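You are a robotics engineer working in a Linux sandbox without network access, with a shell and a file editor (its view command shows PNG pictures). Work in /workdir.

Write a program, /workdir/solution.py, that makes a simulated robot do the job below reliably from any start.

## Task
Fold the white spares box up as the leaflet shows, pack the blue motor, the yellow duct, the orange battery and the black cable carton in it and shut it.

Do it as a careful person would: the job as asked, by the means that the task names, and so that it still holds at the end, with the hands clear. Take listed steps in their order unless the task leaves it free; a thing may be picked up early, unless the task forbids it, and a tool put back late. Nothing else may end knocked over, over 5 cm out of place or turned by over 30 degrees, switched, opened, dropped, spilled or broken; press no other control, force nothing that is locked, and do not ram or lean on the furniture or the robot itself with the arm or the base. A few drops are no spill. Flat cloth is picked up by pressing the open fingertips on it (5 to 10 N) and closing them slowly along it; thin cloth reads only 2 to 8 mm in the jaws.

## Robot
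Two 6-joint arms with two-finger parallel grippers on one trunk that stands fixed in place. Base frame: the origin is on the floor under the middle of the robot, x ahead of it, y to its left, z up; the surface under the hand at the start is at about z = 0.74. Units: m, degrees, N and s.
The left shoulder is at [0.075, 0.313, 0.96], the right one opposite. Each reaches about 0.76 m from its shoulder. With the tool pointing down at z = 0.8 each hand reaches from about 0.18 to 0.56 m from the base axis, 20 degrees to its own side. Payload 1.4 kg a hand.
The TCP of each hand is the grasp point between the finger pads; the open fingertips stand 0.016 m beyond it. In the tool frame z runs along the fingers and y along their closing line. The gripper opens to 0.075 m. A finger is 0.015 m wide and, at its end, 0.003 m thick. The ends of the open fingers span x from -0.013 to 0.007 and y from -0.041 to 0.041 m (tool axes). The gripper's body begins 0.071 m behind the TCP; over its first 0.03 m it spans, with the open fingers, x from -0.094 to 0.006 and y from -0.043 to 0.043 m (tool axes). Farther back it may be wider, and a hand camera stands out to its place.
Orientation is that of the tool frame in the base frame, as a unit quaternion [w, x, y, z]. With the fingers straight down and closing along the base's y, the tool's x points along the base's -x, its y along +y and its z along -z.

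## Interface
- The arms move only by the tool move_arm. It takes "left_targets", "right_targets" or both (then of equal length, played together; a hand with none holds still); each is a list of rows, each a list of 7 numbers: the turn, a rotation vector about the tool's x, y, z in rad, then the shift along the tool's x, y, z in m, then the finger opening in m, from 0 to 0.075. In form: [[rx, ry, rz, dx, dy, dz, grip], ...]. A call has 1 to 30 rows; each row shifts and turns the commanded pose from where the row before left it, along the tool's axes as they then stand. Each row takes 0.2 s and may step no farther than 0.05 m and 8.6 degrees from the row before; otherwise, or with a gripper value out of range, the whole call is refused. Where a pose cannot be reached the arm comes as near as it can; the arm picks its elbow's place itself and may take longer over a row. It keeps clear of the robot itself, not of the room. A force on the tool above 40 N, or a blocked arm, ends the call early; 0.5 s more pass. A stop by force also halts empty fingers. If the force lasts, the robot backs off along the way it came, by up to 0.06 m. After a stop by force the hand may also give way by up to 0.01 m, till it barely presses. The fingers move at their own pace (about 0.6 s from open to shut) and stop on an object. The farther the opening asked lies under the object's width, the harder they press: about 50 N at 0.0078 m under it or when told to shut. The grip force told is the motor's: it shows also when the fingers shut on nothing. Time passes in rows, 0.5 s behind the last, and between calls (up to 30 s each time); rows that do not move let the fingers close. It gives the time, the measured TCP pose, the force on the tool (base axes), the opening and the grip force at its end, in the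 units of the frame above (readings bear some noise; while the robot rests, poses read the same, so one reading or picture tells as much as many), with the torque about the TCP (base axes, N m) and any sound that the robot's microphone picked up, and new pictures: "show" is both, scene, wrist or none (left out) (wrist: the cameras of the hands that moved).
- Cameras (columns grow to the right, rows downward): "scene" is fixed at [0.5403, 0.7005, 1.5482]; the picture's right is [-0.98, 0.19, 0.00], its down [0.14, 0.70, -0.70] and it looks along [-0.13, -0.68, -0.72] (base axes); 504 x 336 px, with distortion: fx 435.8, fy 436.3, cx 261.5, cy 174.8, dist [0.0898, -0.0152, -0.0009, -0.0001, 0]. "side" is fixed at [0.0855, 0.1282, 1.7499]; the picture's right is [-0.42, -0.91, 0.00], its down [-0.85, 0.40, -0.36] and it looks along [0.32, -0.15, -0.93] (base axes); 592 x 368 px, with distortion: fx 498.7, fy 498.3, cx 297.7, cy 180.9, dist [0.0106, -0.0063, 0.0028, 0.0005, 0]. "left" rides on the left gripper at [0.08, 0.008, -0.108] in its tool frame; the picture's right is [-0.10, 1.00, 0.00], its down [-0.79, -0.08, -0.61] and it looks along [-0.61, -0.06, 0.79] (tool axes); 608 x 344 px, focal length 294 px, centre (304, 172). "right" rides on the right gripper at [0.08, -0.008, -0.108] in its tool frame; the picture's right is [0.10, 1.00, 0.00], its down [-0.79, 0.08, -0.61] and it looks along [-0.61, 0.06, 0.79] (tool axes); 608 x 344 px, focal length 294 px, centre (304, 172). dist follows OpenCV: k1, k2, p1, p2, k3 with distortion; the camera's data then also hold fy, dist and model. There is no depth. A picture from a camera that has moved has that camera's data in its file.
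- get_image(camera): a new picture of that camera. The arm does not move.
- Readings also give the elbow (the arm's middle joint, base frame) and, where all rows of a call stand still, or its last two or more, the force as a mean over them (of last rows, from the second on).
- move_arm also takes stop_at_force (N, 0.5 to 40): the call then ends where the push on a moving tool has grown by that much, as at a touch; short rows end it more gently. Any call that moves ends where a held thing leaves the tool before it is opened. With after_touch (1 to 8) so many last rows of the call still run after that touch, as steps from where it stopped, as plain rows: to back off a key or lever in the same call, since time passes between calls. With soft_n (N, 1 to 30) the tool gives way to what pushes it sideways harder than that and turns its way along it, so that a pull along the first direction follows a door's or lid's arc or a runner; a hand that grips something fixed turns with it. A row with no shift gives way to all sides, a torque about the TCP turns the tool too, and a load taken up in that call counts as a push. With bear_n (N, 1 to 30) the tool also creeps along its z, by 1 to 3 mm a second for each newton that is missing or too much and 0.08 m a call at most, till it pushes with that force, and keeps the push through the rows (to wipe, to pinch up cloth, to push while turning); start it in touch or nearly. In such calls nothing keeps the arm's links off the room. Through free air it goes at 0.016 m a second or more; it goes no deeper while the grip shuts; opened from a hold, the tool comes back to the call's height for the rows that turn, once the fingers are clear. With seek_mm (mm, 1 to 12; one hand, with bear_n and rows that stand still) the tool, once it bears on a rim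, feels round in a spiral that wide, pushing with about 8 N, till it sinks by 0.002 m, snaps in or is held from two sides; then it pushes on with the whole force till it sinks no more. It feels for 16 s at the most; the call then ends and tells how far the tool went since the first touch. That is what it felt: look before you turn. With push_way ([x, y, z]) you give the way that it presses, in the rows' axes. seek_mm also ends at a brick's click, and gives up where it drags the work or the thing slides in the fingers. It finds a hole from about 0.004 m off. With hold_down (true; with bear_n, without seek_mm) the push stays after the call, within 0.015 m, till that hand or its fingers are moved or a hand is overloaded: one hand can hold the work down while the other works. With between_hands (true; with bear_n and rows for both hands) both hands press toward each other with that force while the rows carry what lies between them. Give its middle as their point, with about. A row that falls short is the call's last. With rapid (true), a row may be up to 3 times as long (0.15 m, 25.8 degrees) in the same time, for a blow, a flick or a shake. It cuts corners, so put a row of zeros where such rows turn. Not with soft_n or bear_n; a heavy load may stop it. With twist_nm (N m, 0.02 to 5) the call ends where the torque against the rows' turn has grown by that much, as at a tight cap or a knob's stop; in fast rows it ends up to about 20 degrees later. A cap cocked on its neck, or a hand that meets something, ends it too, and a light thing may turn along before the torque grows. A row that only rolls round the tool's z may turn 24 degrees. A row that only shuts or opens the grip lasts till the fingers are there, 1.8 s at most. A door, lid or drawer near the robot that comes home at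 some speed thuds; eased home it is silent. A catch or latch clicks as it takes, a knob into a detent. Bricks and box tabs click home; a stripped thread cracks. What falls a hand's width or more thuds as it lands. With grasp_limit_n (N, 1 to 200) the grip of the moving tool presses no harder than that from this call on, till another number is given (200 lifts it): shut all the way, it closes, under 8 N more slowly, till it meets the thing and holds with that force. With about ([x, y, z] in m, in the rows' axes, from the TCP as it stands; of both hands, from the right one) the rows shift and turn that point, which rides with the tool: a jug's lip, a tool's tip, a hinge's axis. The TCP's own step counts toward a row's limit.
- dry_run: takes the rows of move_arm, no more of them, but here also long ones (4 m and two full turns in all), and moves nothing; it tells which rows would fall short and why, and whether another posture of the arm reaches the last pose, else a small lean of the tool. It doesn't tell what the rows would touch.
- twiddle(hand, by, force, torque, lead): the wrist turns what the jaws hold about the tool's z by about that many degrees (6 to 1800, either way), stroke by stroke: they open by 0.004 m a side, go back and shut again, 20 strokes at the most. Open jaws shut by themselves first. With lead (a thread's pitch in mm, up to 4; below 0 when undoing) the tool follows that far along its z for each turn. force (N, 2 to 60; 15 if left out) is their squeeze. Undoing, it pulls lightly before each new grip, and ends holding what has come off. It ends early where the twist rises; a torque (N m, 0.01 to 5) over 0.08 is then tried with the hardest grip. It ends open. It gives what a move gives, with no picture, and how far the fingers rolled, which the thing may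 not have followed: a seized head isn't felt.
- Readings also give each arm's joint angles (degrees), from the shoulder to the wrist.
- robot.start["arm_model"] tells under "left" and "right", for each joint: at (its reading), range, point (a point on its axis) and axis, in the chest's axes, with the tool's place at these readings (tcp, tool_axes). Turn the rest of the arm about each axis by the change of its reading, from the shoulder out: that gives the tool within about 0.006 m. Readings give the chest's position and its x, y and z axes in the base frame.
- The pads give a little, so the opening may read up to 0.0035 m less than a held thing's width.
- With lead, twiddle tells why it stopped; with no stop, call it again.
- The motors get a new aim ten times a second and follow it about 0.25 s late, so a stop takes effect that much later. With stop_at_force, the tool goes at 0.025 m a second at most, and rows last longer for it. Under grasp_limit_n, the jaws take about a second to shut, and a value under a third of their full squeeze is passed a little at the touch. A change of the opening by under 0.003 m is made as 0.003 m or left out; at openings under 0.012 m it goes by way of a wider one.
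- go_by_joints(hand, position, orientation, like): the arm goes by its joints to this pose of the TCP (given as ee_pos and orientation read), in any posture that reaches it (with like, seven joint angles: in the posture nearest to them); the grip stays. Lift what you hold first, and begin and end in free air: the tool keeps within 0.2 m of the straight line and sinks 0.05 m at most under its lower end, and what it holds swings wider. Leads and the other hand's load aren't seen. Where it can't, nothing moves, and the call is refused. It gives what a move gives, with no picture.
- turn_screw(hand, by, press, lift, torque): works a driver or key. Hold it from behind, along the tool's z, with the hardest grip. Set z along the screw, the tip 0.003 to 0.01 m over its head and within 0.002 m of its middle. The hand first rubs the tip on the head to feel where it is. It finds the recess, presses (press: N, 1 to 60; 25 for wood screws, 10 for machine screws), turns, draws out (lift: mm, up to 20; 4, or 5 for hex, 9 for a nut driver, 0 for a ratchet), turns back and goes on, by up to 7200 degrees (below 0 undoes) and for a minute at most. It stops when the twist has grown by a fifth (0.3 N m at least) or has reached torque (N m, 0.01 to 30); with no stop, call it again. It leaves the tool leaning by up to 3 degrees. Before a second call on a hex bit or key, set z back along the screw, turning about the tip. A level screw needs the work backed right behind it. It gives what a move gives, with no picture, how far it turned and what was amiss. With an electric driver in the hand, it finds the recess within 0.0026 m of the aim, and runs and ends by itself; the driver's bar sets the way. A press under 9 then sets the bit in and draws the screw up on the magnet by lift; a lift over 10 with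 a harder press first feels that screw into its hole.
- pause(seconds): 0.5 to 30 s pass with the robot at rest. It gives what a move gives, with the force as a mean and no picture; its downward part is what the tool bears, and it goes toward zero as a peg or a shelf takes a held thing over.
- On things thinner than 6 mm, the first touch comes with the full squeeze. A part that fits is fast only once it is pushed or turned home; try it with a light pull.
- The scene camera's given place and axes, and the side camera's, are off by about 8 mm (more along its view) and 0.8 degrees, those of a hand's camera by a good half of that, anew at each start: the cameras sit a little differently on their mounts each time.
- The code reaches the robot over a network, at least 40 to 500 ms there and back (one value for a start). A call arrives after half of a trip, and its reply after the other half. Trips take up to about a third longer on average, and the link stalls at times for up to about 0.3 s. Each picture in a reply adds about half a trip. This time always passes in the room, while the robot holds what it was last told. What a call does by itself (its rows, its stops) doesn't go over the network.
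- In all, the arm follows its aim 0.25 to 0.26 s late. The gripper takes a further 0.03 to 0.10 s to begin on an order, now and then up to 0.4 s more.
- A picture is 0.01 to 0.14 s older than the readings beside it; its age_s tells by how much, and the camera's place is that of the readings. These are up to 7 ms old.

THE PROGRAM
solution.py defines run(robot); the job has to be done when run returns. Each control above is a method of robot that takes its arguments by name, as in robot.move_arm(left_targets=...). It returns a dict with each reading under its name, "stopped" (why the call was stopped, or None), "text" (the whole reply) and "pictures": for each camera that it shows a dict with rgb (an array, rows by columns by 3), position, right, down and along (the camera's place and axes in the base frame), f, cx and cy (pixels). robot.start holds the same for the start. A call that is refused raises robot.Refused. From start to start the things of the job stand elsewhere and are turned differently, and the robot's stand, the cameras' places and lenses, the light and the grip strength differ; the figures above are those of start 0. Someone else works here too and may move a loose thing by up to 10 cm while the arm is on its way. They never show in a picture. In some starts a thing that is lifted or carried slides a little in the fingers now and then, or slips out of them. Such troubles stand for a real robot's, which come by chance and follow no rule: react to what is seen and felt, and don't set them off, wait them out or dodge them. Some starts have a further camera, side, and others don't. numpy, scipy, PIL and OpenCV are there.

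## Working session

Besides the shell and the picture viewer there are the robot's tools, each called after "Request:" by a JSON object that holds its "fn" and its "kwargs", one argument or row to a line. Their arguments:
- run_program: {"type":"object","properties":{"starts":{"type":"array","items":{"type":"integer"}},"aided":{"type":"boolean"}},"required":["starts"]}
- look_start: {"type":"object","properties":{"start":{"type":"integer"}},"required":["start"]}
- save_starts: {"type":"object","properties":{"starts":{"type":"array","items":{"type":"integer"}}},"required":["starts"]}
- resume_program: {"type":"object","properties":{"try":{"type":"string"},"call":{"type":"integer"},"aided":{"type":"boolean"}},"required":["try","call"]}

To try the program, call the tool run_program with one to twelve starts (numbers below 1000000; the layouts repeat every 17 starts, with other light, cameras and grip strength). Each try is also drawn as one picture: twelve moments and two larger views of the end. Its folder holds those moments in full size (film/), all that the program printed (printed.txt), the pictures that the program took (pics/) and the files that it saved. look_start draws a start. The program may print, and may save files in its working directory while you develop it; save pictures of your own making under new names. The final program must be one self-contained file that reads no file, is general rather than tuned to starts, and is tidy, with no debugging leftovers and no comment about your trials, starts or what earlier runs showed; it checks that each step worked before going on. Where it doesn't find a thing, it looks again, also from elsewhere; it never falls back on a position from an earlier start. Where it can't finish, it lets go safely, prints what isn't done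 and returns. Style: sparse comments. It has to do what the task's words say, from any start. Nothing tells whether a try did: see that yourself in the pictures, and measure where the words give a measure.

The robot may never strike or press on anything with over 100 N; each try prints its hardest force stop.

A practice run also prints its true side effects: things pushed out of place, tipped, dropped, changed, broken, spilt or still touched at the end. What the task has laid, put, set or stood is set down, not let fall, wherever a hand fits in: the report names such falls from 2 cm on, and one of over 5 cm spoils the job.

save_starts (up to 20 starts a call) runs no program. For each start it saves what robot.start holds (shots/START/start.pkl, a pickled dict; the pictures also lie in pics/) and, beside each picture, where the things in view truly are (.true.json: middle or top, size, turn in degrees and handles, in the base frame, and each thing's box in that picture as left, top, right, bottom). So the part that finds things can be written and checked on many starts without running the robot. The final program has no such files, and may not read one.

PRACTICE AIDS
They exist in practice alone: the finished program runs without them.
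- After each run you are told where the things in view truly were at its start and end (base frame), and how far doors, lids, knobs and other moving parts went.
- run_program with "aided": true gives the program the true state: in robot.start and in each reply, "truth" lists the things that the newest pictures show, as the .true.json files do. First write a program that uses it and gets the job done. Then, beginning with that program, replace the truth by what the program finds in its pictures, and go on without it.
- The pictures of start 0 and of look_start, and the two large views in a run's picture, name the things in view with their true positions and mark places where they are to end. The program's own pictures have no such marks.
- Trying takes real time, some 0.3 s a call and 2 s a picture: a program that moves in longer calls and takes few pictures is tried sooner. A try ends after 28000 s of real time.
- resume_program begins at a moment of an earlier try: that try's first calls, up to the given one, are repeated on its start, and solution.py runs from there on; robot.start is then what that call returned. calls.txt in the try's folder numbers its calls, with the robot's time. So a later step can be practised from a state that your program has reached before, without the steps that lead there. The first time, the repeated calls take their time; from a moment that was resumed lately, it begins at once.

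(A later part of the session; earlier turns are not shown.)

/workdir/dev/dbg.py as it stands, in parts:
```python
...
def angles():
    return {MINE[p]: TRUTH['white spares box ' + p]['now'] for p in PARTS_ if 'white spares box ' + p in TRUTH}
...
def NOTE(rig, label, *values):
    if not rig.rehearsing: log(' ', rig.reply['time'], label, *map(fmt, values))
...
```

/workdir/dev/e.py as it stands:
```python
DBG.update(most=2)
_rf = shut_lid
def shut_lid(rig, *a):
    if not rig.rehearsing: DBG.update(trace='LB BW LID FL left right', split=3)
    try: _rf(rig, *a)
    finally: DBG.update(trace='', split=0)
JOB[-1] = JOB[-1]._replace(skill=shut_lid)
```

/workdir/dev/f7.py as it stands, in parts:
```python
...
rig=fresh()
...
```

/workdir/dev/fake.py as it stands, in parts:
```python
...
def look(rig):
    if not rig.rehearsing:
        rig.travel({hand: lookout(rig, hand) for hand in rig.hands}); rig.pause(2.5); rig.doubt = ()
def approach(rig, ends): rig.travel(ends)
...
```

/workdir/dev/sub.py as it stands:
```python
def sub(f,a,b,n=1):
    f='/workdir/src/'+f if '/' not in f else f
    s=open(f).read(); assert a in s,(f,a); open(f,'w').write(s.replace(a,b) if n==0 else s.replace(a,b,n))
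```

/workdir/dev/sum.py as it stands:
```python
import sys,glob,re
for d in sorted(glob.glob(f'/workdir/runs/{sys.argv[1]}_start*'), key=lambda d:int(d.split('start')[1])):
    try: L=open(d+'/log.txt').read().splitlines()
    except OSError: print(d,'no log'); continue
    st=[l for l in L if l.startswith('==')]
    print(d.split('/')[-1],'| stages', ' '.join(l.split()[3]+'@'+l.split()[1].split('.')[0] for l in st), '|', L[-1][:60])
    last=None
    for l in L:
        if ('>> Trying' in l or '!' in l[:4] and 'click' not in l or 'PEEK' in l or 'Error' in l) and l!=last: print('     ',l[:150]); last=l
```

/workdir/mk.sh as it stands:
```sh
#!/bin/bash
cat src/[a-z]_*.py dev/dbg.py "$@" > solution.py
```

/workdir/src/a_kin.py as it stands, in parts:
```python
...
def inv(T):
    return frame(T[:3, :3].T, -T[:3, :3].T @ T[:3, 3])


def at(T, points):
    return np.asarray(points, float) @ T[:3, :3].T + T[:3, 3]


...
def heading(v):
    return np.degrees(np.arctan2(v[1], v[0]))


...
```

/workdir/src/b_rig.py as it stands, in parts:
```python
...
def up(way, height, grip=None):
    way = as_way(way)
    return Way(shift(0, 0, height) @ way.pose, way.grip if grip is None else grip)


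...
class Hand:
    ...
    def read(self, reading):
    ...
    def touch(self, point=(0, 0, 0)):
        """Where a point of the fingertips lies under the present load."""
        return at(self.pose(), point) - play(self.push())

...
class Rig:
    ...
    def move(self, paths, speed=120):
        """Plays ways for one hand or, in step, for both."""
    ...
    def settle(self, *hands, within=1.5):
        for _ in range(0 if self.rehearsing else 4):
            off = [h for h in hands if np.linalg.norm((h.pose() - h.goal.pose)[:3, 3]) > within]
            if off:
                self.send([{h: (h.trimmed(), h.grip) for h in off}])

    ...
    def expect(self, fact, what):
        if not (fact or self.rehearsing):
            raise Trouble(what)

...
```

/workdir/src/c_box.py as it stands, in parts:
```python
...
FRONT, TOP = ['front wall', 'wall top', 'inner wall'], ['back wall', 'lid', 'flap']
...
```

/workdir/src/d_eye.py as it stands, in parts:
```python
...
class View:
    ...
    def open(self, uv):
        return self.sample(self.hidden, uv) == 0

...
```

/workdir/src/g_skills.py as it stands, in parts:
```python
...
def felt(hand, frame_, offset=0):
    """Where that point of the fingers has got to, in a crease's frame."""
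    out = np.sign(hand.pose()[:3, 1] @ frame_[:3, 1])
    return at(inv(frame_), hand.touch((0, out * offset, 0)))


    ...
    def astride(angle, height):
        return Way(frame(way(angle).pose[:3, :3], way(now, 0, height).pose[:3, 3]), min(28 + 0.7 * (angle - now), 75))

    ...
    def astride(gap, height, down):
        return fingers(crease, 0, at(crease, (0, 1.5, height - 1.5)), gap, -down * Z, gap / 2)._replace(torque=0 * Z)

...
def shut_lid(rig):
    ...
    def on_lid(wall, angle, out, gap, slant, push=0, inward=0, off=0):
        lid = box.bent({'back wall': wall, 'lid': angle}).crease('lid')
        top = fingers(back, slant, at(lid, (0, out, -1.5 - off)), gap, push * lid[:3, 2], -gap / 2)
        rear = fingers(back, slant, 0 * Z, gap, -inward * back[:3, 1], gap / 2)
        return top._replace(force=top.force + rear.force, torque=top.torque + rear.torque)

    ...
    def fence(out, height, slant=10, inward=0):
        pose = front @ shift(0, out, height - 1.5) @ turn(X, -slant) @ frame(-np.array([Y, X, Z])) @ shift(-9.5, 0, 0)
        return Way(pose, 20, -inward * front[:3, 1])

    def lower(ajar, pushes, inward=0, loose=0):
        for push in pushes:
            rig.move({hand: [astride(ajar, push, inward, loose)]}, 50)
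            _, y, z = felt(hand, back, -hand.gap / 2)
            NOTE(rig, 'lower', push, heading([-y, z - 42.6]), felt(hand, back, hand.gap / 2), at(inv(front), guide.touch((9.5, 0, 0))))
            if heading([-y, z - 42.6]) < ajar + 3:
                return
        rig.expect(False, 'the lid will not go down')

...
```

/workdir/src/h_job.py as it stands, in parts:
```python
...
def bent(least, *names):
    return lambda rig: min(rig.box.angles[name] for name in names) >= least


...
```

```bash
cd /workdir && cat dev/snap.py && ls runs | tail -20 && cat runs/064_start0/log.txt | cut -c1-220 | tail -150
```

```text
def SNAP(rig, label):
    if rig.rehearsing: return
    out = []
    for name in (*rig.eyes, 'left', 'right'):
        v = rig.view(name); uv = v.pixels(rig.box.rim()); uv = uv[uv[:, 0] > -1e3]; H, W = v.white.shape
        lo = np.clip(uv.min(0) - 25, 0, (W - 40, H - 40)).astype(int); hi = np.clip(uv.max(0) + 25, lo + 40, (W, H)).astype(int)
        z = min(600 / (hi[0] - lo[0]), 380 / (hi[1] - lo[1]), 5)
        I = cv2.resize(np.uint8(v.rgb[lo[1]:hi[1], lo[0]:hi[0], ::-1]), None, fx=z, fy=z, interpolation=cv2.INTER_CUBIC)
        T = np.zeros((380, 600, 3), np.uint8); T[:I.shape[0], :I.shape[1]] = I[:380, :600]; out.append(T)
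    out += [0 * out[0]] * (len(out) % 2)
    cv2.imwrite(f'snap_{label}.png', np.vstack([np.hstack(out[i:i + 2]) for i in range(0, len(out), 2)]))
    a = angles(); log('  snap', label, *[f'{SHORT[n]}={a[n]:.0f}' + '?' * (TRUTH['white spares box ' + next(p for p in PARTS_ if MINE[p] == n)]['when'] < rig.reply['time']) for n in NAMES if n in a])
056_start13
057_start13
058_start13
059_start0
059_start1
059_start10
059_start15
059_start2
059_start3
059_start4
059_start5
059_start6
059_start7
059_start8
059_start9
060_start0
061_start0
062_start0
063_start0
064_start0
== 1021.7 stage 14 shut the lid | cpu 1
  1021.7 move to [390. -10.  20.] swing (left front wall 1 15)
  1042.5 look [389.7 -10.6  20.1] share 0.72 off [ 1.6 -0.6 -0.2] 
  1042.5 shut the lid 1
      1045.2 [395, -6, 741] 21.0 0 BW=33.6 LID=7.8 FL=55.2 [ 0.2 -1.2 -1.5] [0.2 0.3 1.2]
      1046.5 [395, -6, 741] 21.0 0 BW=33.6 LID=7.8 FL=55.2 [ 0.2 -1.1 -1.1] [ 0.1  0.5 -0.2]
      1048.3 [395, -6, 741] 21.0 0 BW=33.6 LID=7.8 FL=55.2 [ 0.5 -1.4 -1.2] [ 0.   1.3 -1.2]
      1049.5 [395, -6, 741] 21.0 0 BW=33.6 LID=7.8 FL=55.2 [ 0.7 -1.6 -1.3] [ 0.1  1.2 -0.4]
      1050.8 [395, -6, 741] 21.0 0 LID=7.8 FL=55.2 [ 0.8 -1.5 -0.5] [-0.1  0.7 -0. ]
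      1051.9 [395, -6, 741] 21.0 0 LID=7.8 FL=55.2 [ 0.9 -1.3  0.1] [-0.1  0.8 -0.4]
      1054.2 [395, -6, 741] 21.0 0 BW=33.6 LID=7.8 FL=55.2 [ 0.9 -3.8 -4.4] [ 0.3 -0.1  0.6]
      1055.1 [394, -4, 741] 21.0 0 BW=33.7 LID=7.8 FL=55.2 [ 1.1 -2.6 -2.9] [0.2 0.3 0.2]
      1056.4 [394, -4, 741] 21.0 0 BW=50.9 LID=10.7 FL=55.2 [ 0.1 -0.8 -0.5] [0.2 0.2 0.5]
      1057.7 [394, -4, 741] 21.0 0 BW=72.8 LID=14.6 FL=55.2 [ 1.1 -3.3 -2.5] [0.2 0.1 0.6]
      1058.9 [394, -4, 741] 21.0 0 LB=90.3 BW=90.6 LID=28.7 FL=55.2 [ 1.4 -4.5 -4. ] [0.2 0.1 0.6]
      1060.0 [395, -4, 741] 21.0 0 LB=90.3 BW=90.6 LID=50.9 FL=55.2 [ 0.6 -1.8 -5.5] [0.3 0.2 0.8]
      1061.1 [395, -4, 741] 21.0 0 LB=90.3 BW=90.6 LID=69.3 FL=55.2 [ 0.1 -0.3 -4.8] [0.3 0.2 0.8]
  1061.1 lower 3 22.1 [ 0.2  9.7 41.4] [ 2.9 -0.3 25.2]
      1062.4 [394, -4, 741] 21.0 0 LB=90.3 BW=90.5 LID=70.7 FL=55.1 [-0.1  1.2 -0. ] [ 0.1 -0.7  0.2]
      1063.5 [395, -5, 741] 21.0 0 LB=90.3 BW=90.6 LID=70.4 FL=55.1 [ 0.7 -1.3 -2.7] [ 0.1 -1.3  2. ]
      1064.4 [395, -5, 741] 21.0 0 LB=90.3 BW=90.6 LID=70.4 FL=55.1 [ 0.6 -1.2 -2.6] [ 0.4 -1.7  3. ]
      1065.2 [395, -5, 741] 21.0 0 LB=90.3 BW=90.6 LID=70.4 FL=55.1 [ 0.6 -1.  -2.4] [-0.2  0.4 -1. ]
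      1066.5 [395, -5, 741] 21.0 0 LB=90.3 BW=90.5 LID=70.4 FL=57.3 [ 0.7 -1.3 -1.9] [-0.5  2.7 -2.7]
      1067.5 [395, -5, 741] 21.0 0 LB=90.3 BW=90.6 LID=69.9 FL=62.7 [ 0.9 -1.9 -2.5] [-0.9  3.7 -2.4]
  1067.5 tuck 2 12.7 [ -0.  -49.8  62.7] [-0.8  5.7 25.7] [ 0.8  8.5 47.9]
      1068.7 [396, -7, 741] 20.0 0 LB=90.3 BW=90.6 LID=65.0 FL=97.6 [ 2.2 -5.1 -5.5] [-2.   5.8 -0.8]
  1068.7 tuck 5 -3.2 [  0.4 -49.   67.5] [-0.6  5.5 29.8] [ 0.7 -7.2 46.5]
      1069.6 [396, -7, 741] 20.0 0 LB=90.3 BW=90.7 LID=64.5 FL=101.2 [ 2.6 -6.4 -5.8] [-2.7  7.5 -0.7]
  1069.6 tuck 7 -5.5 [  0.5 -48.6  67.9] [-0.6  5.6 30.4] [ 0.2 -9.6 46.7]
      1070.7 [396, -7, 741] 20.0 0 LB=92.0 BW=90.8 LID=63.6 FL=107.3 [ 3.5 -8.6 -6.9] [-3.7  9.9 -0.6]
  1070.7 tuck 10 -9.3 [  0.5 -48.2  69. ] [-0.6  5.8 31.2] [ -0.4 -13.5  47.9]
      1071.8 [396, -10, 741] 20.0 0 LB=91.0 BW=89.3 LID=63.5 FL=128.6 [ 3.9 -9.7 -6.9] [-4.4 10.6 -0.2]
  1071.8 tuck 13 -23.1 [  0.4 -50.1  71.4] [-0.4  3.4 33. ] [ -0.5 -25.   50.4]
      1073.6 [397, -10, 741] 20.0 0 LB=91.0 BW=90.6 LID=65.8 FL=123.8 [  5.2 -15.1 -18.5] [-5.  10.7  1.6]
  1073.6 lower 8 24.2 [-1.4  5.  24.8] [ -0.8 -19.8  44.2]
      1074.5 [397, -10, 741] 20.0 0 LB=91.0 BW=90.6 LID=66.3 FL=123.1 [  5.3 -15.6 -23.1] [-5.1 10.7  1.9]
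  1074.5 lower 12 23.5 [-1.6  5.3 23.7] [ -0.9 -19.4  43. ]
      1075.5 [397, -10, 741] 20.0 0 LB=91.0 BW=90.6 LID=66.4 FL=123.0 [  5.3 -15.6 -28. ] [-5.1 10.7  1.9]
  1075.5 lower 17 22.4 [-2.5  6.1 22.4] [ -1.  -19.3  42.9]
      1076.6 [397, -10, 741] 20.0 0 LB=91.0 BW=90.6 LID=66.4 FL=123.0 [  5.1 -15.4 -32.7] [-5.1 10.7  1.9]
  1076.6 lower 22 19.9 [-3.9  7.  20.1] [ -1.  -19.3  42.9]
>> Trying to shut the lid: the lid will not go down.
  ! stopped 1080.2 stopped in row 2 (left hand): the force on the tool passed its limit at 40 N (the readings are from after the stop); the
  1090.9 look [391.9 -23.9  18. ] share 0.74 off [ 1.9 -1.  -0.3] BW 86/87 LID 96/95 FL 70/85
>> debug stop
```

```bash
cd /workdir; python3 dev/sum.py 059 | tail -5; grep -n "shut\|lower\|==.*14" runs/059_start6/log.txt | tail; tail -30 runs/059_start6/log.txt | cut -c1-200
```

```text
        ! 185.9 right hand out of reach, approached as far as the arm can: row 3 (row 3: the arm would meet the other arm; short by 0.011 m and 4.0 degrees)
      >> Trying to raise the sides: the arm fell short.
        ! 194.4 right hand out of reach, approached as far as the arm can: row 2 (row 2: the arm would meet the other arm; short by 0.014 m and 0.0 degrees)
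        ! stopped 227.1 stopped in row 2 (left hand): the force on the tool passed its limit at 40 N (the readings are from after the stop); the
      >> Trying to raise the sides: stopped in row 2 (left hand): the force on the tool passed its limit at 40 N (the readings are from after the stop); the
112:== 907.8 stage 14 shut the lid | cpu 79
115:  928.8 shut the lid 1
125:>> The box is folded, packed and shut.
  805.1 look [389.5  32.8 -74.8] share 0.66 off [-0.7  1.   0.7] 
  805.1 pack the black cable carton 1
  827.8 down [-3.2 -3.8 -3.6] 26.4
  831.2 packed [19.1  3.8 90.1]
== 831.2 stage 11 pack the orange battery | cpu 76
  831.2 pack the orange battery 1
  852.4 down [-2.9 -2.7 -4. ] 19.2
  856.2 packed [-18.5   8.2  90.3]
== 856.2 stage 12 pack the yellow duct | cpu 77
  856.2 pack the yellow duct 0.93
  879.5 down [-0.4  4.8  2.7] 47.1
  883.7 packed [66.8  3.9  2. ]
== 883.7 stage 13 pack the blue motor | cpu 78
  883.7 pack the blue motor 1
  902.9 down [-2.1  4.3  2.6] 49.2
  907.8 packed [-58.5   2.4  93.9]
== 907.8 stage 14 shut the lid | cpu 79
  907.8 move to [380.   0.  -3.] swing (left front wall 1 15)
  928.8 look [386.9   0.9  -3.1] share 0.59 off [-0.6 -0.   0.5] 
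  928.8 shut the lid 1
  939.6 over [ -1.4 -63.1  63.7]
  943.1 tuck [ -0.4 -56.7  61.9] [-2.6 25.6 38.3]
  944.3 tuck [ -0.9 -58.   66.4] [-1.8 16.9 37. ]
  945.8 tuck [ -1.4 -59.3  69.2] [-1.7  8.9 38.6]
  948.7 push [ -1.1 -59.4  66.8] [-1.3  8.8 34.1]
  ! stopped 950.1 stopped in row 3 (left hand): the force on the tool passed its limit at 40 N (the readings are from after the stop); the
  952.9 push [ -3.1 -62.5  48.2] [-1.1  8.8 33.9]
  957.2 home [ -2.7 -64.6  40.4]
  962.3 look [387.3  -4.6  -3.4] share 0.68 off [ 0.9 -0.4  0.1] LB 95/89 BW 87/87 LID 101/96 FL 70/83
>> The box is folded, packed and shut.
```

```bash
cd /workdir && cat dev/sub.py && python3 - <<'EOF'
exec(open('/workdir/dev/sub.py').read())
s=open('src/g_skills.py').read()
i=s.index("    def lower(ajar, pushes, inward=0, loose=0):")
new='''    def lower(ajar, pushes, loose=0, fences=None):
        for i, push in enumerate(pushes):
            rig.move({hand: [astride(ajar, push, 0, loose)]} | ({guide: [fences[i]]} if fences else {}), 50)
            _, y, z = felt(hand, back, -hand.gap / 2)
            NOTE(rig, 'lower', push, heading([-y, z - 42.6]), felt(hand, back, hand.gap / 2), at(inv(front), guide.touch((9.5, 0, 0))))
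            if heading([-y, z - 42.6]) < ajar + 3:
                return
        rig.expect(False, 'the lid will not go down')

    wall, angle = box.angles['back wall'], box.angles['lid']
    out, over = np.interp(wall + angle, [60, 85], [92, 40]), max(26, angle + 4)
    entry = on_lid(wall, angle, out + 38, 0, 40, off=25)
    approach(rig, {hand: up(entry, 30), guide: fence(16, 70, 25)})
    rig.doubt = TOP
    rig.move({hand: [entry, on_lid(wall, angle, out, 0, 40, off=15)], guide: [fence(16, 28, 25), fence(3, 28, 25)]}, 120)
    rig.box = box.bent({'back wall': 90, 'lid': 90, 'flap': 90})
    rig.move({hand: [on_lid(wall + (90 - wall) * t, angle + (over - angle) * t, out + (min(out, 72) - out) * t, 60 * t * t, 40, 1.5 * t)
                     for t in (0.35, 0.7, 1)] + [on_lid(90, max(over + 4, 48), 58, 75, min(30, 74 - over), 3.5)]}, 90)
    lower(22, (3, 6, 10), 15)
    rig.move({guide: [fence(28, 28, 25), fence(28, 51, 25), fence(28, 51)], hand: [astride(22, 3, 0, loose) for loose in (15, 8, 0)]}, 120)
    rig.settle(guide)
    for out, slant, force in ((4, 10, 2), (-10, 10, 5), (-13, 14, 7), (-14, 18, 9), (-15, 20, 10.5), (-16, 20, 12), (-17, 20, 14)):
        rig.move({guide: [fence(out, 51, slant, force)], hand: [astride(22, 3, 0.5 * force)]}, 40)
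        NOTE(rig, 'tuck', force, felt(hand, back, -hand.gap / 2), felt(hand, back, hand.gap / 2), at(inv(front), guide.touch((9.5, 0, 0))))
        if at(inv(front), guide.touch((9.5, 0, 0)))[1] < -14:
            break
    lower(8, (10, 16, 21, 21, 21, 21), 0, [fence(out, 48, slant, force * share) for share in (1, 1, 1, 0.75, 0.5, 0.25)])
    rig.move({guide: [fence(0, 51, slant), fence(60, 65, slant)], hand: [astride(8, 11), astride(6, 11, 0, 4)]}, 60)
    lower(-2, (10, 15, 21), 6)
    rig.move({hand: [astride(-2, 0, 0, 8), up(astride(-2, 0, 0, 10), 70)]}, 80)
    look(rig)
'''
open('src/g_skills.py','w').write(s[:i]+new)
EOF
./mk.sh dev/snap.py dev/e.py && export OMP_NUM_THREADS=1 OPENBLAS_NUM_THREADS=1 && cat dev/f7.py && timeout 500 python3 dev/f7.py
```

```text
def sub(f,a,b,n=1):
    f='/workdir/src/'+f if '/' not in f else f
    s=open(f).read(); assert a in s,(f,a); open(f,'w').write(s.replace(a,b) if n==0 else s.replace(a,b,n))
exec(open('/workdir/dev/feas.py').read())
rig=fresh()
detail(rig,S9,(390,-10,20),shut_lid,(),below=40)
chart(rig,S9,shut_lid,[()],range(320,461,35),range(-90,61,30),(0,10,20,30,40))
shut_lid (390, -10, 20) ()
    cl:68 left box 31.3 ('palm', 'flap')
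      yaw 0          yaw 10         yaw 20         yaw 30         yaw 40        ys [-90, -60, -30, 0, 30, 60]
 320  # # . . . .    # # # # 4 .    3 3 3 3 3 3    3 3 3 3 3 3    . . . . . .
 355  # # 4 . . .    # # # # # 3    # # # # # #    3 3 3 3 3 3    . . . . . .
 390  # # # . . .    # # # # # 8    # # # # # #    # # # # # #    3 3 3 3 3 3
 425  # # # 5 . .    # # # # # #    # # # # # #    # # # # # #    . . . . . .
 460  . 2 # 9 2 .    4 # # # # #    # # # # # #    . 3 . . . .    . . . . . .
    [('an arm would come @shut_lid:1676', 30), ('the right hand can@shut_lid:1684', 14), ('the right hand can@approach:45', 13), ('the right hand can@shut_lid:1689', 7), ('an arm would come @approach:45', 6)]
```

Request:
{"fn": "resume_program", "kwargs": {
  "try": "059_start0",
  "call": 792,
  "aided": true
}}

```text
start 0: the program ran to its end; ended at 1090 s after 66 calls; force stops 0; side effects: none; picture: runs/065_start0/film.png
truly, at the start (base frame, m): white spares box middle [0.442, 0.069, 0.741], turned 101.0 degrees; blue motor middle [0.34, 0.307, 0.754], turned -18.0 degrees; white spares box inside top [0.44, 0.069, 0.743], turned 101.0 degrees; yellow duct middle [0.546, 0.265, 0.753], turned 122.0 degrees; orange battery middle [0.26, -0.199, 0.75], turned -120.0 degrees; black cable carton middle [0.348, -0.211, 0.749], turned -78.0 degrees; white spares box left lid wing middle [0.309, -0.071, 0.741], turned to 0.0 degrees (shut 90.0, open 0.0); white spares box left back ear middle [0.387, -0.066, 0.741], turned to 0.0 degrees (shut 90.0, open 0.0); spinner nut middle [0.315, 0.505, 0.749], turned -90.0 degrees; white spares box left side middle [0.465, -0.051, 0.741], turned to 0.0 degrees (shut 90.0, open 0.0); white spares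 box lid middle [0.29, 0.04, 0.741], turned to -0.0 degrees (shut 90.0, open 0.0); white spares box lid flap middle [0.221, 0.026, 0.741], turned to 0.0 degrees (shut 90.0, open 0.0); guard ring nut middle [0.31, 0.585, 0.746], turned -90.0 degrees; white spares box back wall middle [0.363, 0.054, 0.741], turned to -0.0 degrees (shut 90.0, open 0.0); desk fan motor middle [0.31, 0.67, 0.778], turned -90.0 degrees; white spares box left front ear middle [0.545, -0.035, 0.741], turned to -0.0 degrees (shut 90.0, open 0.0)
truly, at the end (base frame, m): white spares box inside top [0.398, -0.016, 0.743], turned 18.0 degrees; white spares box wall top middle [0.416, -0.071, 0.783], turned to 83.8 degrees (shut 90.0, open 0.0); white spares box front wall middle [0.417, -0.074, 0.762], turned to 89.3 degrees (shut 90.0, open 0.0); white spares box back wall middle [0.38, 0.039, 0.762], turned to 86.9 degrees (shut 90.0, open 0.0); white spares box inner wall middle [0.415, -0.068, 0.763], turned to 95.1 degrees (shut 90.0, open 0.0); white spares box lid flap middle [0.414, -0.063, 0.764], turned to 85.4 degrees (shut 90.0, open 0.0); white spares box left side middle [0.303, -0.05, 0.762], turned to 91.3 degrees (shut 90.0, open 0.0); white spares box left lid wing middle [0.305, -0.044, 0.767], turned to 89.9 degrees (shut 90.0, open 0.0); white spares box lid middle [0.397, -0.011, 0.782], turned to 94.0 degrees (shut 90.0, open 0.0); white spares box right side middle [0.495, 0.014, 0.762], turned to 91.5 degrees (shut 90.0, open 0.0); spinner nut middle [0.315, 0.505, 0.749], turned -90.0 degrees; front guard middle [0.465, 0.545, 0.767], turned -90.0 degrees; guard ring nut middle [0.31, 0.585, 0.746], turned -90.0 degrees; spares box leaflet middle [0.725, 0.081, 0.873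], turned -87.0 degrees
truly, parts that move: white spares box left lid wing turns from 90 (shut) to 0 (open) degrees: 0 at the start, 0 to 90.4 on the way, 89.9 at the end; white spares box left back ear turns from 90 (shut) to 0 (open) degrees: 0 at the start, 0 to 90.3 on the way, 89.4 at the end; white spares box left side turns from 90 (shut) to 0 (open) degrees: 0 at the start, 0 to 91.3 on the way, 91.3 at the end; white spares box lid turns from 90 (shut) to 0 (open) degrees: -0 at the start, -0 to 95.1 on the way, 94 at the end; white spares box lid flap turns from 90 (shut) to 0 (open) degrees: 0 at the start, 0 to 126.7 on the way, 85.4 at the end; white spares box back wall turns from 90 (shut) to 0 (open) degrees: -0 at the start, -0 to 90.6 on the way, 86.9 at the end; white spares box left front ear turns from 90 (shut) to 0 (open) degrees: -0 at the start, -0 to 89.5 on the way, 89.5 at the end; white spares box right lid wing turns from 90 (shut) to 0 (open) degrees: 90.9 at the start, 90.4 to 90.9 on the way, 90.4 at the end
Trying to shut the lid: the lid will not go down.
debug stop
```

```bash
cd /workdir && cat runs/065_start0/log.txt | cut -c1-220 | tail -42
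```

```text
  1040.5 look [395.2 -14.   19.7] share 0.70 off [ 2.  -1.1  0.4] 
  1040.5 shut the lid 1
      1043.7 [400, -9, 741] 20.0 0 BW=33.2 LID=7.7 FL=55.2 [ 0.4 -1.4 -1.9] [0.1 0.6 0. ]
      1045.0 [400, -9, 741] 20.0 0 BW=33.2 LID=7.7 FL=55.2 [ 0.4 -1.3 -1.3] [-0.1  0.4  0.1]
      1046.3 [400, -9, 741] 20.0 0 BW=33.2 LID=7.7 FL=55.2 [ 0.1 -0.9 -0.1] [-0.   1.  -0.9]
      1047.7 [400, -9, 741] 20.0 0 BW=33.2 LID=7.7 FL=55.2 [ 0.3 -1.2 -0.5] [-0.   1.4 -1.4]
      1049.0 [400, -9, 741] 20.0 0 LID=7.7 FL=55.2 [ 0.4 -1.4 -0.5] [-0.1  1.3 -0.5]
      1050.1 [400, -9, 741] 20.0 0 LID=7.7 FL=55.2 [ 0.4 -0.9 -0.1] [-0.2  0.9 -0.5]
      1052.3 [400, -9, 741] 20.0 0 BW=33.2 LID=7.7 FL=55.2 [ 0.9 -3.3 -3.6] [ 0.2  1.1 -0.5]
      1053.2 [400, -8, 741] 20.0 0 BW=33.3 LID=7.8 FL=55.2 [ 1.1 -2.7 -3.1] [-0.   0.9 -0.3]
      1054.5 [400, -8, 741] 20.0 0 BW=50.1 LID=10.5 FL=55.2 [ 0.3 -1.3 -0.7] [ 0.1  0.9 -0.3]
      1055.7 [400, -8, 741] 20.0 0 BW=71.9 LID=14.7 FL=55.2 [ 1.3 -3.8 -3.3] [ 0.1  0.9 -0.3]
      1057.0 [400, -8, 742] 21.0 0 LB=90.3 BW=90.6 LID=28.0 FL=55.2 [ 1.5 -4.7 -4.3] [ 0.1  0.9 -0.3]
      1058.1 [400, -9, 741] 20.0 0 LB=90.3 BW=90.6 LID=50.0 FL=55.2 [ 0.7 -2.1 -6.2] [ 0.1  1.1 -0.3]
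      1059.2 [400, -9, 741] 20.0 0 LB=90.3 BW=90.6 LID=68.3 FL=55.2 [-0.1 -0.  -5.1] [ 0.1  1.  -0.2]
  1059.2 lower 3 22.9 [ 1.3  9.4 41.8] [ 2.4  3.6 25. ]
      1060.5 [400, -9, 741] 20.0 0 LB=90.3 BW=90.6 LID=70.0 FL=55.1 [ 0.1  1.  -0.2] [-0.2 -0.1 -0.4]
      1062.1 [400, -9, 741] 20.0 0 LB=90.3 BW=90.6 LID=69.0 FL=55.1 [ 0.6 -1.3 -2.5] [-0.  -1.3  1.6]
      1062.9 [400, -9, 741] 20.0 0 LB=90.3 BW=90.6 LID=69.0 FL=55.1 [ 0.6 -1.4 -2.6] [ 0.1 -2.1  3.4]
      1064.2 [400, -10, 741] 20.0 0 LB=90.3 BW=90.6 LID=68.8 FL=56.3 [ 0.8 -1.9 -2.5] [-0.2  1.3 -0.1]
      1065.1 [400, -10, 741] 20.0 0 LB=90.3 BW=90.6 LID=68.5 FL=60.6 [ 0.9 -2.  -2.3] [-0.7  2.7  0.3]
  1065.1 tuck 2 [  1.1 -50.2  64.1] [ 0.6  5.3 27. ] [-2.1  9.3 48.5]
      1066.3 [401, -12, 741] 20.0 0 LB=90.3 BW=90.6 LID=62.4 FL=99.4 [ 2.6 -5.7 -6.7] [-2.   5.1  1. ]
  1066.3 tuck 5 [  0.7 -49.8  69.9] [-0.3  4.4 31.8] [-1.9 -7.4 47.9]
      1067.2 [401, -14, 741] 20.0 0 LB=90.3 BW=90.6 LID=60.7 FL=116.8 [ 2.9 -6.7 -6.9] [-2.6  5.7  0.3]
  1067.2 tuck 7 [  0.3 -50.3  71.7] [-0.6  3.6 33.2] [ -1.2 -17.   48.4]
      1069.0 [402, -16, 741] 20.0 0 LB=90.3 BW=90.6 LID=67.3 FL=126.7 [  2.3  -6.6 -16.6] [-2.5  5.   1. ]
      1069.9 [402, -16, 741] 20.0 0 LB=90.3 BW=90.6 LID=67.3 FL=126.7 [  2.3  -6.5 -20. ] [-2.4  5.2  0.8]
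  1069.9 lower 10 20.1 [-1.8  4.3 25. ] [ -0.3 -17.7  42.1]
      1071.0 [402, -16, 741] 20.0 0 LB=90.3 BW=90.6 LID=67.4 FL=126.7 [  2.5  -7.3 -26.8] [-2.4  5.2  0.7]
  1071.0 lower 16 18.9 [-2.9  6.  23.7] [ -0.4 -17.7  42. ]
      1072.2 [402, -16, 741] 20.0 0 LB=90.3 BW=88.6 LID=70.7 FL=125.5 [  2.2  -7.  -31.4] [-2.4  5.2  0.7]
  1072.2 lower 21 14.1 [-5.5  9.6 19.2] [ -0.4 -17.6  42. ]
      1073.0 [402, -16, 741] 20.0 0 LB=90.3 BW=88.1 LID=71.6 FL=125.1 [  2.2  -6.9 -31.3] [-1.8  3.7  0.5]
  1073.0 lower 21 13.8 [-5.5  9.7 18.9] [ -0.5 -17.3  42. ]
      1073.9 [402, -16, 741] 20.0 0 LB=90.3 BW=87.6 LID=72.4 FL=124.8 [  2.1  -6.9 -31.3] [-1.1  2.2  0.4]
  1073.9 lower 21 13.6 [-5.5  9.8 18.7] [  0.3 -17.4  41.9]
      1074.8 [402, -16, 741] 20.0 0 LB=90.3 BW=87.1 LID=73.3 FL=124.4 [  2.1  -6.8 -31.1] [-0.5  0.   1.6]
  1074.8 lower 21 13.2 [-5.5  9.9 18.5] [  0.9 -19.7  40.8]
>> Trying to shut the lid: the lid will not go down.
  1089.4 look [394.7 -22.9  17.4] share 0.75 off [ 2.6 -1.2  0.1] BW 86/87 LID 95/94 FL 70/85
>> debug stop
```

```bash
cd /workdir && python3 - <<'EOF'
exec(open('/workdir/dev/sub.py').read())
s=open('src/g_skills.py').read()
i=s.index("    def lower(ajar, pushes, loose=0, fences=None):")
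new='''    def ajar():
        _, y, z = felt(hand, back, -hand.gap / 2)
        return heading([-y, z - 42.6])

    wall, angle = box.angles['back wall'], box.angles['lid']
    out, over = np.interp(wall + angle, [60, 85], [92, 40]), max(26, angle + 4)
    entry = on_lid(wall, angle, out + 38, 0, 40, off=25)
    approach(rig, {hand: up(entry, 30), guide: fence(16, 70, 25)})
    rig.doubt = TOP
    rig.move({hand: [entry, on_lid(wall, angle, out, 0, 40, off=15)], guide: [fence(16, 28, 25), fence(3, 28, 25)]}, 120)
    rig.box = box.bent({'back wall': 90, 'lid': 90, 'flap': 90})
    rig.move({hand: [on_lid(wall + (90 - wall) * t, angle + (over - angle) * t, out + (min(out, 72) - out) * t, 60 * t * t, 40, 1.5 * t)
                     for t in (0.35, 0.7, 1)] + [on_lid(90, max(over + 4, 48), 58, 75, min(30, 74 - over), 3.5), astride(22, 3, 0, 15)]}, 90)
    NOTE(rig, 'over', ajar())
    rig.expect(ajar() < 30, 'the lid will not come over')
    rig.move({guide: [fence(28, 28, 25), fence(28, 51, 25), fence(28, 51)], hand: [astride(22, 3, 0, loose) for loose in (15, 8, 0)]}, 120)
    rig.settle(guide)
    for out, force in ((4, 2), (-10, 5), (-14, 8), (-16, 11), (-18, 14)):
        rig.move({guide: [fence(out, 51, 11, force)], hand: [astride(22, 3, 0.4 * force)]}, 40)
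        NOTE(rig, 'tuck', force, felt(hand, back, -hand.gap / 2), felt(hand, back, hand.gap / 2), at(inv(front), guide.touch((9.5, 0, 0))))
        if at(inv(front), guide.touch((9.5, 0, 0)))[1] < -16:
            break
    rig.move({hand: [astride(12, 15)]}, 60)
    rig.move({guide: [fence(out, 50), fence(5, 50), fence(25, 51)], hand: [astride(12, 15), astride(10, 13), astride(6, 10, 0, 4)]}, 25)
    NOTE(rig, 'in', ajar())
    rig.move({guide: [fence(60, 65)], hand: [astride(-2, 16, 0, 6)]}, 60)
    NOTE(rig, 'home', ajar())
    rig.move({hand: [astride(-2, 0, 0, 8), up(astride(-2, 0, 0, 10), 70)]}, 80)
    look(rig)
'''
open('src/g_skills.py','w').write(s[:i]+new)
EOF
sed -i 's/split=3/split=2/' dev/e.py; ./mk.sh dev/snap.py dev/e.py
```

```text
(no output)
```

Request:
{"fn": "resume_program", "kwargs": {
  "try": "059_start0",
  "call": 792,
  "aided": true
}}

```text
start 0: the program ran to its end; ended at 1113 s after 89 calls; force stops 0; side effects: none; picture: runs/066_start0/film.png
truly, at the start (base frame, m): white spares box middle [0.442, 0.069, 0.741], turned 101.0 degrees; blue motor middle [0.34, 0.307, 0.754], turned -18.0 degrees; white spares box inside top [0.44, 0.069, 0.743], turned 101.0 degrees; yellow duct middle [0.546, 0.265, 0.753], turned 122.0 degrees; orange battery middle [0.26, -0.199, 0.75], turned -120.0 degrees; black cable carton middle [0.348, -0.211, 0.749], turned -78.0 degrees; white spares box left lid wing middle [0.309, -0.071, 0.741], turned to 0.0 degrees (shut 90.0, open 0.0); white spares box left back ear middle [0.387, -0.066, 0.741], turned to 0.0 degrees (shut 90.0, open 0.0); spinner nut middle [0.315, 0.505, 0.749], turned -90.0 degrees; white spares box left side middle [0.465, -0.051, 0.741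], turned to 0.0 degrees (shut 90.0, open 0.0); white spares box lid middle [0.29, 0.04, 0.741], turned to -0.0 degrees (shut 90.0, open 0.0); white spares box lid flap middle [0.221, 0.026, 0.741], turned to 0.0 degrees (shut 90.0, open 0.0); guard ring nut middle [0.31, 0.585, 0.746], turned -90.0 degrees; white spares box back wall middle [0.363, 0.054, 0.741], turned to -0.0 degrees (shut 90.0, open 0.0); desk fan motor middle [0.31, 0.67, 0.778], turned -90.0 degrees; white spares box left front ear middle [0.545, -0.035, 0.741], turned to -0.0 degrees (shut 90.0, open 0.0)
truly, at the end (base frame, m): white spares box inside top [0.399, -0.022, 0.743], turned 22.0 degrees; white spares box wall top middle [0.42, -0.075, 0.783], turned to 84.0 degrees (shut 90.0, open 0.0); white spares box left side middle [0.305, -0.061, 0.762], turned to 91.2 degrees (shut 90.0, open 0.0); white spares box left lid wing middle [0.307, -0.054, 0.764], turned to 89.4 degrees (shut 90.0, open 0.0); white spares box front wall middle [0.421, -0.079, 0.762], turned to 89.3 degrees (shut 90.0, open 0.0); white spares box inner wall middle [0.419, -0.072, 0.763], turned to 94.9 degrees (shut 90.0, open 0.0); white spares box back wall middle [0.377, 0.032, 0.762], turned to 87.2 degrees (shut 90.0, open 0.0); white spares box lid middle [0.397, -0.017, 0.779], turned to 96.3 degrees (shut 90.0, open 0.0); white spares box right side middle [0.493, 0.014, 0.762], turned to 91.4 degrees (shut 90.0, open 0.0); spinner nut middle [0.315, 0.505, 0.749], turned -90.0 degrees; front guard middle [0.465, 0.545, 0.767], turned -90.0 degrees; guard ring nut middle [0.31, 0.585, 0.746], turned -90.0 degrees; spares box leaflet middle [0.725, 0.081, 0.873], turned -87.0 degrees
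truly, parts that move: white spares box left lid wing turns from 90 (shut) to 0 (open) degrees: 0 at the start, 0 to 90.4 on the way, 89.4 at the end; white spares box left back ear turns from 90 (shut) to 0 (open) degrees: 0 at the start, 0 to 92.8 on the way, 89.4 at the end; white spares box left side turns from 90 (shut) to 0 (open) degrees: 0 at the start, 0 to 91.3 on the way, 91.2 at the end; white spares box lid turns from 90 (shut) to 0 (open) degrees: -0 at the start, -0 to 96.4 on the way, 96.3 at the end; white spares box lid flap turns from 90 (shut) to 0 (open) degrees: 0 at the start, 0 to 129.4 on the way, 83.1 at the end; white spares box back wall turns from 90 (shut) to 0 (open) degrees: -0 at the start, -0 to 90.8 on the way, 87.2 at the end; white spares box left front ear turns from 90 (shut) to 0 (open) degrees: -0 at the start, -0 to 89.5 on the way, 89.5 at the end; white spares box right lid wing turns from 90 (shut) to 0 (open) degrees: 90.9 at the start, 89.9 to 90.9 on the way, 89.9 at the end
debug stop
```

```bash
cd /workdir && cat runs/066_start0/log.txt | cut -c1-220 | tail -42
```

```text
      1074.5 [394, -2, 741] 21.0 0 LB=90.3 BW=90.6 LID=70.2 FL=62.0 [ 0.7 -1.6 -1.9] [-0.9  3.9 -3.3]
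  1074.5 tuck 2 [  0.7 -50.1  62.5] [ 0.1  6.3 25.3] [ 2.2  8.  47.2]
      1075.5 [395, -2, 741] 21.0 0 LB=90.3 BW=90.6 LID=68.0 FL=80.2 [ 1.6 -3.8 -4.2] [-1.8  5.3 -1.8]
      1076.4 [395, -2, 741] 21.0 0 LB=90.3 BW=90.6 LID=67.7 FL=82.1 [ 1.9 -4.5 -4.8] [-2.1  6.8 -2.6]
  1076.4 tuck 5 [  0.7 -48.5  65.4] [-0.3  7.1 27.9] [ 1.5 -1.8 45.2]
      1077.5 [395, -2, 741] 20.0 0 LB=90.5 BW=90.7 LID=66.4 FL=87.8 [ 2.6 -6.5 -6.2] [-3.   9.8 -3.1]
  1077.5 tuck 8 [  1.1 -47.6  66.3] [-0.1  7.4 28.7] [ 1.1 -5.5 46.1]
      1078.6 [395, -3, 741] 20.0 0 LB=92.8 BW=90.8 LID=63.4 FL=107.8 [ 3.6 -9.  -8.1] [-4.1 11.2 -1.1]
  1078.6 tuck 11 [  1.4 -47.2  69.4] [ 0.   7.5 31.3] [  0.7 -15.7  48.2]
      1079.7 [396, -5, 741] 20.0 0 LB=91.0 BW=89.4 LID=63.7 FL=129.4 [  4.1 -10.3  -8.4] [-4.6 12.2 -1.1]
  1079.7 tuck 14 [  1.5 -47.9  70.9] [ 0.4  6.5 32.4] [  0.  -27.5  50.5]
      1081.2 [396, -5, 741] 20.0 0 LB=91.0 BW=88.2 LID=66.0 FL=128.3 [  3.9 -11.8 -18.7] [-4.8 11.8 -0.6]
      1082.3 [396, -5, 741] 20.0 0 LB=90.4 BW=84.0 LID=73.8 FL=124.7 [  3.4 -11.5 -27.6] [-4.9 10.9  1. ]
      1083.4 [396, -5, 741] 20.0 0 LB=89.2 BW=84.0 LID=74.9 FL=123.5 [  3.2 -11.  -27.2] [-3.4  7.3  0.5]
      1084.5 [396, -5, 741] 20.0 0 LB=89.2 BW=84.0 LID=74.9 FL=123.4 [  3.2 -10.9 -27.1] [-2.1  4.   0.4]
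      1085.6 [396, -5, 741] 20.0 0 LB=89.2 BW=84.0 LID=74.9 FL=123.3 [  3.2 -10.8 -27. ] [-0.7  0.9 -0.1]
      1086.6 [396, -5, 741] 20.0 0 LB=89.2 BW=84.0 LID=75.0 FL=123.1 [  3.1 -10.6 -26.9] [ 0.5 -2.5  0.8]
      1087.7 [398, -11, 741] 20.0 0 LB=89.2 BW=84.2 LID=75.0 FL=122.4 [  2.6  -7.9 -23.7] [ 0.6 -3.9  3.5]
      1088.8 [399, -17, 741] 20.0 0 LB=89.2 BW=84.2 LID=75.3 FL=122.2 [  1.8  -4.5 -20.1] [ 0.8 -4.4  4.3]
      1089.9 [401, -23, 741] 20.0 0 LB=89.2 BW=84.4 LID=76.2 FL=121.1 [  1.2  -1.7 -17.2] [ 0.8 -4.9  5. ]
      1090.9 [402, -28, 741] 20.0 0 LB=89.3 BW=84.7 LID=77.8 FL=119.4 [  0.8  -0.3 -15.4] [ 0.9 -5.5  5.4]
      1091.8 [403, -29, 741] 20.0 0 LB=89.3 BW=84.9 LID=78.8 FL=118.3 [  0.4   0.4 -14.2] [ 1.2 -6.   5.1]
  1091.8 in 10.8
      1092.9 [399, -24, 741] 22.0 0 LB=89.4 BW=87.1 LID=96.4 FL=89.8 [ -0.6   1.9 -14.1] [ 0.1 -1.6  1.1]
      1094.5 [399, -23, 741] 22.0 0 LB=89.4 BW=87.1 LID=96.4 FL=88.9 [ -0.4   1.9 -19.7] [ 0.2 -1.6  2.3]
  1094.5 home -4.4
      1095.6 [399, -23, 741] 22.0 0 LB=89.4 BW=87.1 LID=96.3 FL=83.1 [-0.5  1.9 -6.9] [ 0.2 -1.6  2.2]
      1096.6 [399, -23, 741] 22.0 0 LB=89.4 BW=87.2 LID=96.3 FL=83.1 [0.2 1.4 2.6] [ 0.2 -1.5  2.1]
      1097.7 [399, -23, 741] 22.0 0 LB=89.4 BW=87.2 LID=96.3 FL=83.1 [-0.2  1.2  2.2] [ 0.2 -1.5  2. ]
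      1098.8 [399, -23, 741] 22.0 0 LB=89.4 BW=87.2 LID=96.3 FL=83.1 [0.1 0.8 1.1] [ 0.2 -1.5  1.9]
      1100.4 [399, -23, 741] 22.0 0 LB=89.4 BW=87.2 LID=96.3 FL=83.1 [-0.5  0.6  2.3] [-0.  -0.6  1.8]
      1101.5 [399, -23, 741] 22.0 0 LB=89.4 BW=87.2 LID=96.3 FL=83.1 [-0.3  0.3  1.5] [ 0.1 -0.5  1.8]
      1102.6 [399, -23, 741] 22.0 0 LB=89.4 BW=87.2 LID=96.3 FL=83.1 [-0.3  0.1  1.8] [ 0.1 -0.2  1.4]
      1103.7 [399, -23, 741] 22.0 0 LB=89.4 BW=87.2 LID=96.3 FL=83.1 [-0.5  0.2  1.6] [ 0.2 -0.1  0.9]
      1105.2 [399, -23, 741] 22.0 0 LB=89.4 BW=87.2 LID=96.3 FL=83.1 [-0.3 -0.   0.8] [ 0.1 -0.4  1.7]
      1106.8 [399, -23, 741] 22.0 0 LB=89.4 BW=87.2 LID=96.3 FL=83.1 [-0.3  0.   1.5] [ 0.1 -0.1  1.3]
      1108.5 [399, -23, 741] 22.0 0 LB=89.4 BW=87.2 LID=96.3 FL=83.1 [-0.  -0.3  0.2] [0.2 0.  0.6]
      1110.1 [399, -23, 741] 22.0 0 LB=89.4 BW=87.2 LID=96.3 FL=83.1 [ 0.2 -0.6 -1.2] [0.2 0.2 0.3]
      1111.0 [399, -23, 741] 22.0 0 LB=89.4 BW=87.2 LID=96.3 FL=83.1 [ 0.3 -0.8 -1.4] [ 0.3  0.3 -0.2]
      1112.2 [399, -23, 741] 22.0 0 LB=89.4 BW=87.2 LID=96.3 FL=83.1 [ 0.2 -0.5 -0.8] [ 0.3  0.3 -0.2]
  1112.2 look [394.4 -28.3  20.8] share 0.76 off [ 2.3 -1.7 -0.4] BW 86/87 LID 95/96 FL 90/83
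>> debug stop
```

```bash
cd /workdir && python3 - <<'EOF'
exec(open('/workdir/dev/sub.py').read())
sub('g_skills.py','''    for out, force in ((4, 2), (-10, 5), (-14, 8), (-16, 11), (-18, 14)):
        rig.move({guide: [fence(out, 51, 11, force)], hand: [astride(22, 3, 0.4 * force)]}, 40)''','''    for out, force in ((4, 2), (-10, 5), (-12, 7), (-14, 9), (-15, 11), (-16, 12.5), (-17, 14)):
        rig.move({guide: [fence(out, 51, 8, force)], hand: [astride(22, 3, 0.4 * force)]}, 40)''')
sub('g_skills.py','''[1] < -16:
            break
    rig.move({hand: [astride(12, 15)]}, 60)
    rig.move({guide: [fence(out, 50), fence(5, 50), fence(25, 51)], hand: [astride(12, 15), astride(10, 13), astride(6, 10, 0, 4)]}, 25)
    NOTE(rig, 'in', ajar())
    rig.move({guide: [fence(60, 65)], hand: [astride(-2, 16, 0, 6)]}, 60)''','''[1] < -14:
            break
    rig.move({guide: [fence(-14, 54, 10, 0.7 * force)], hand: [astride(12, 15)]}, 60)
    rig.move({guide: [fence(-12, 62, 14, 3), fence(-6, 76, 14)], hand: [astride(10, 15), astride(8, 13)]}, 25)
    NOTE(rig, 'in', ajar())
    rig.move({guide: [fence(50, 85, 14)], hand: [astride(-2, 14, 0, 6)]}, 60)''')
EOF
./mk.sh dev/snap.py dev/e.py
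```

```text
(no output)
```

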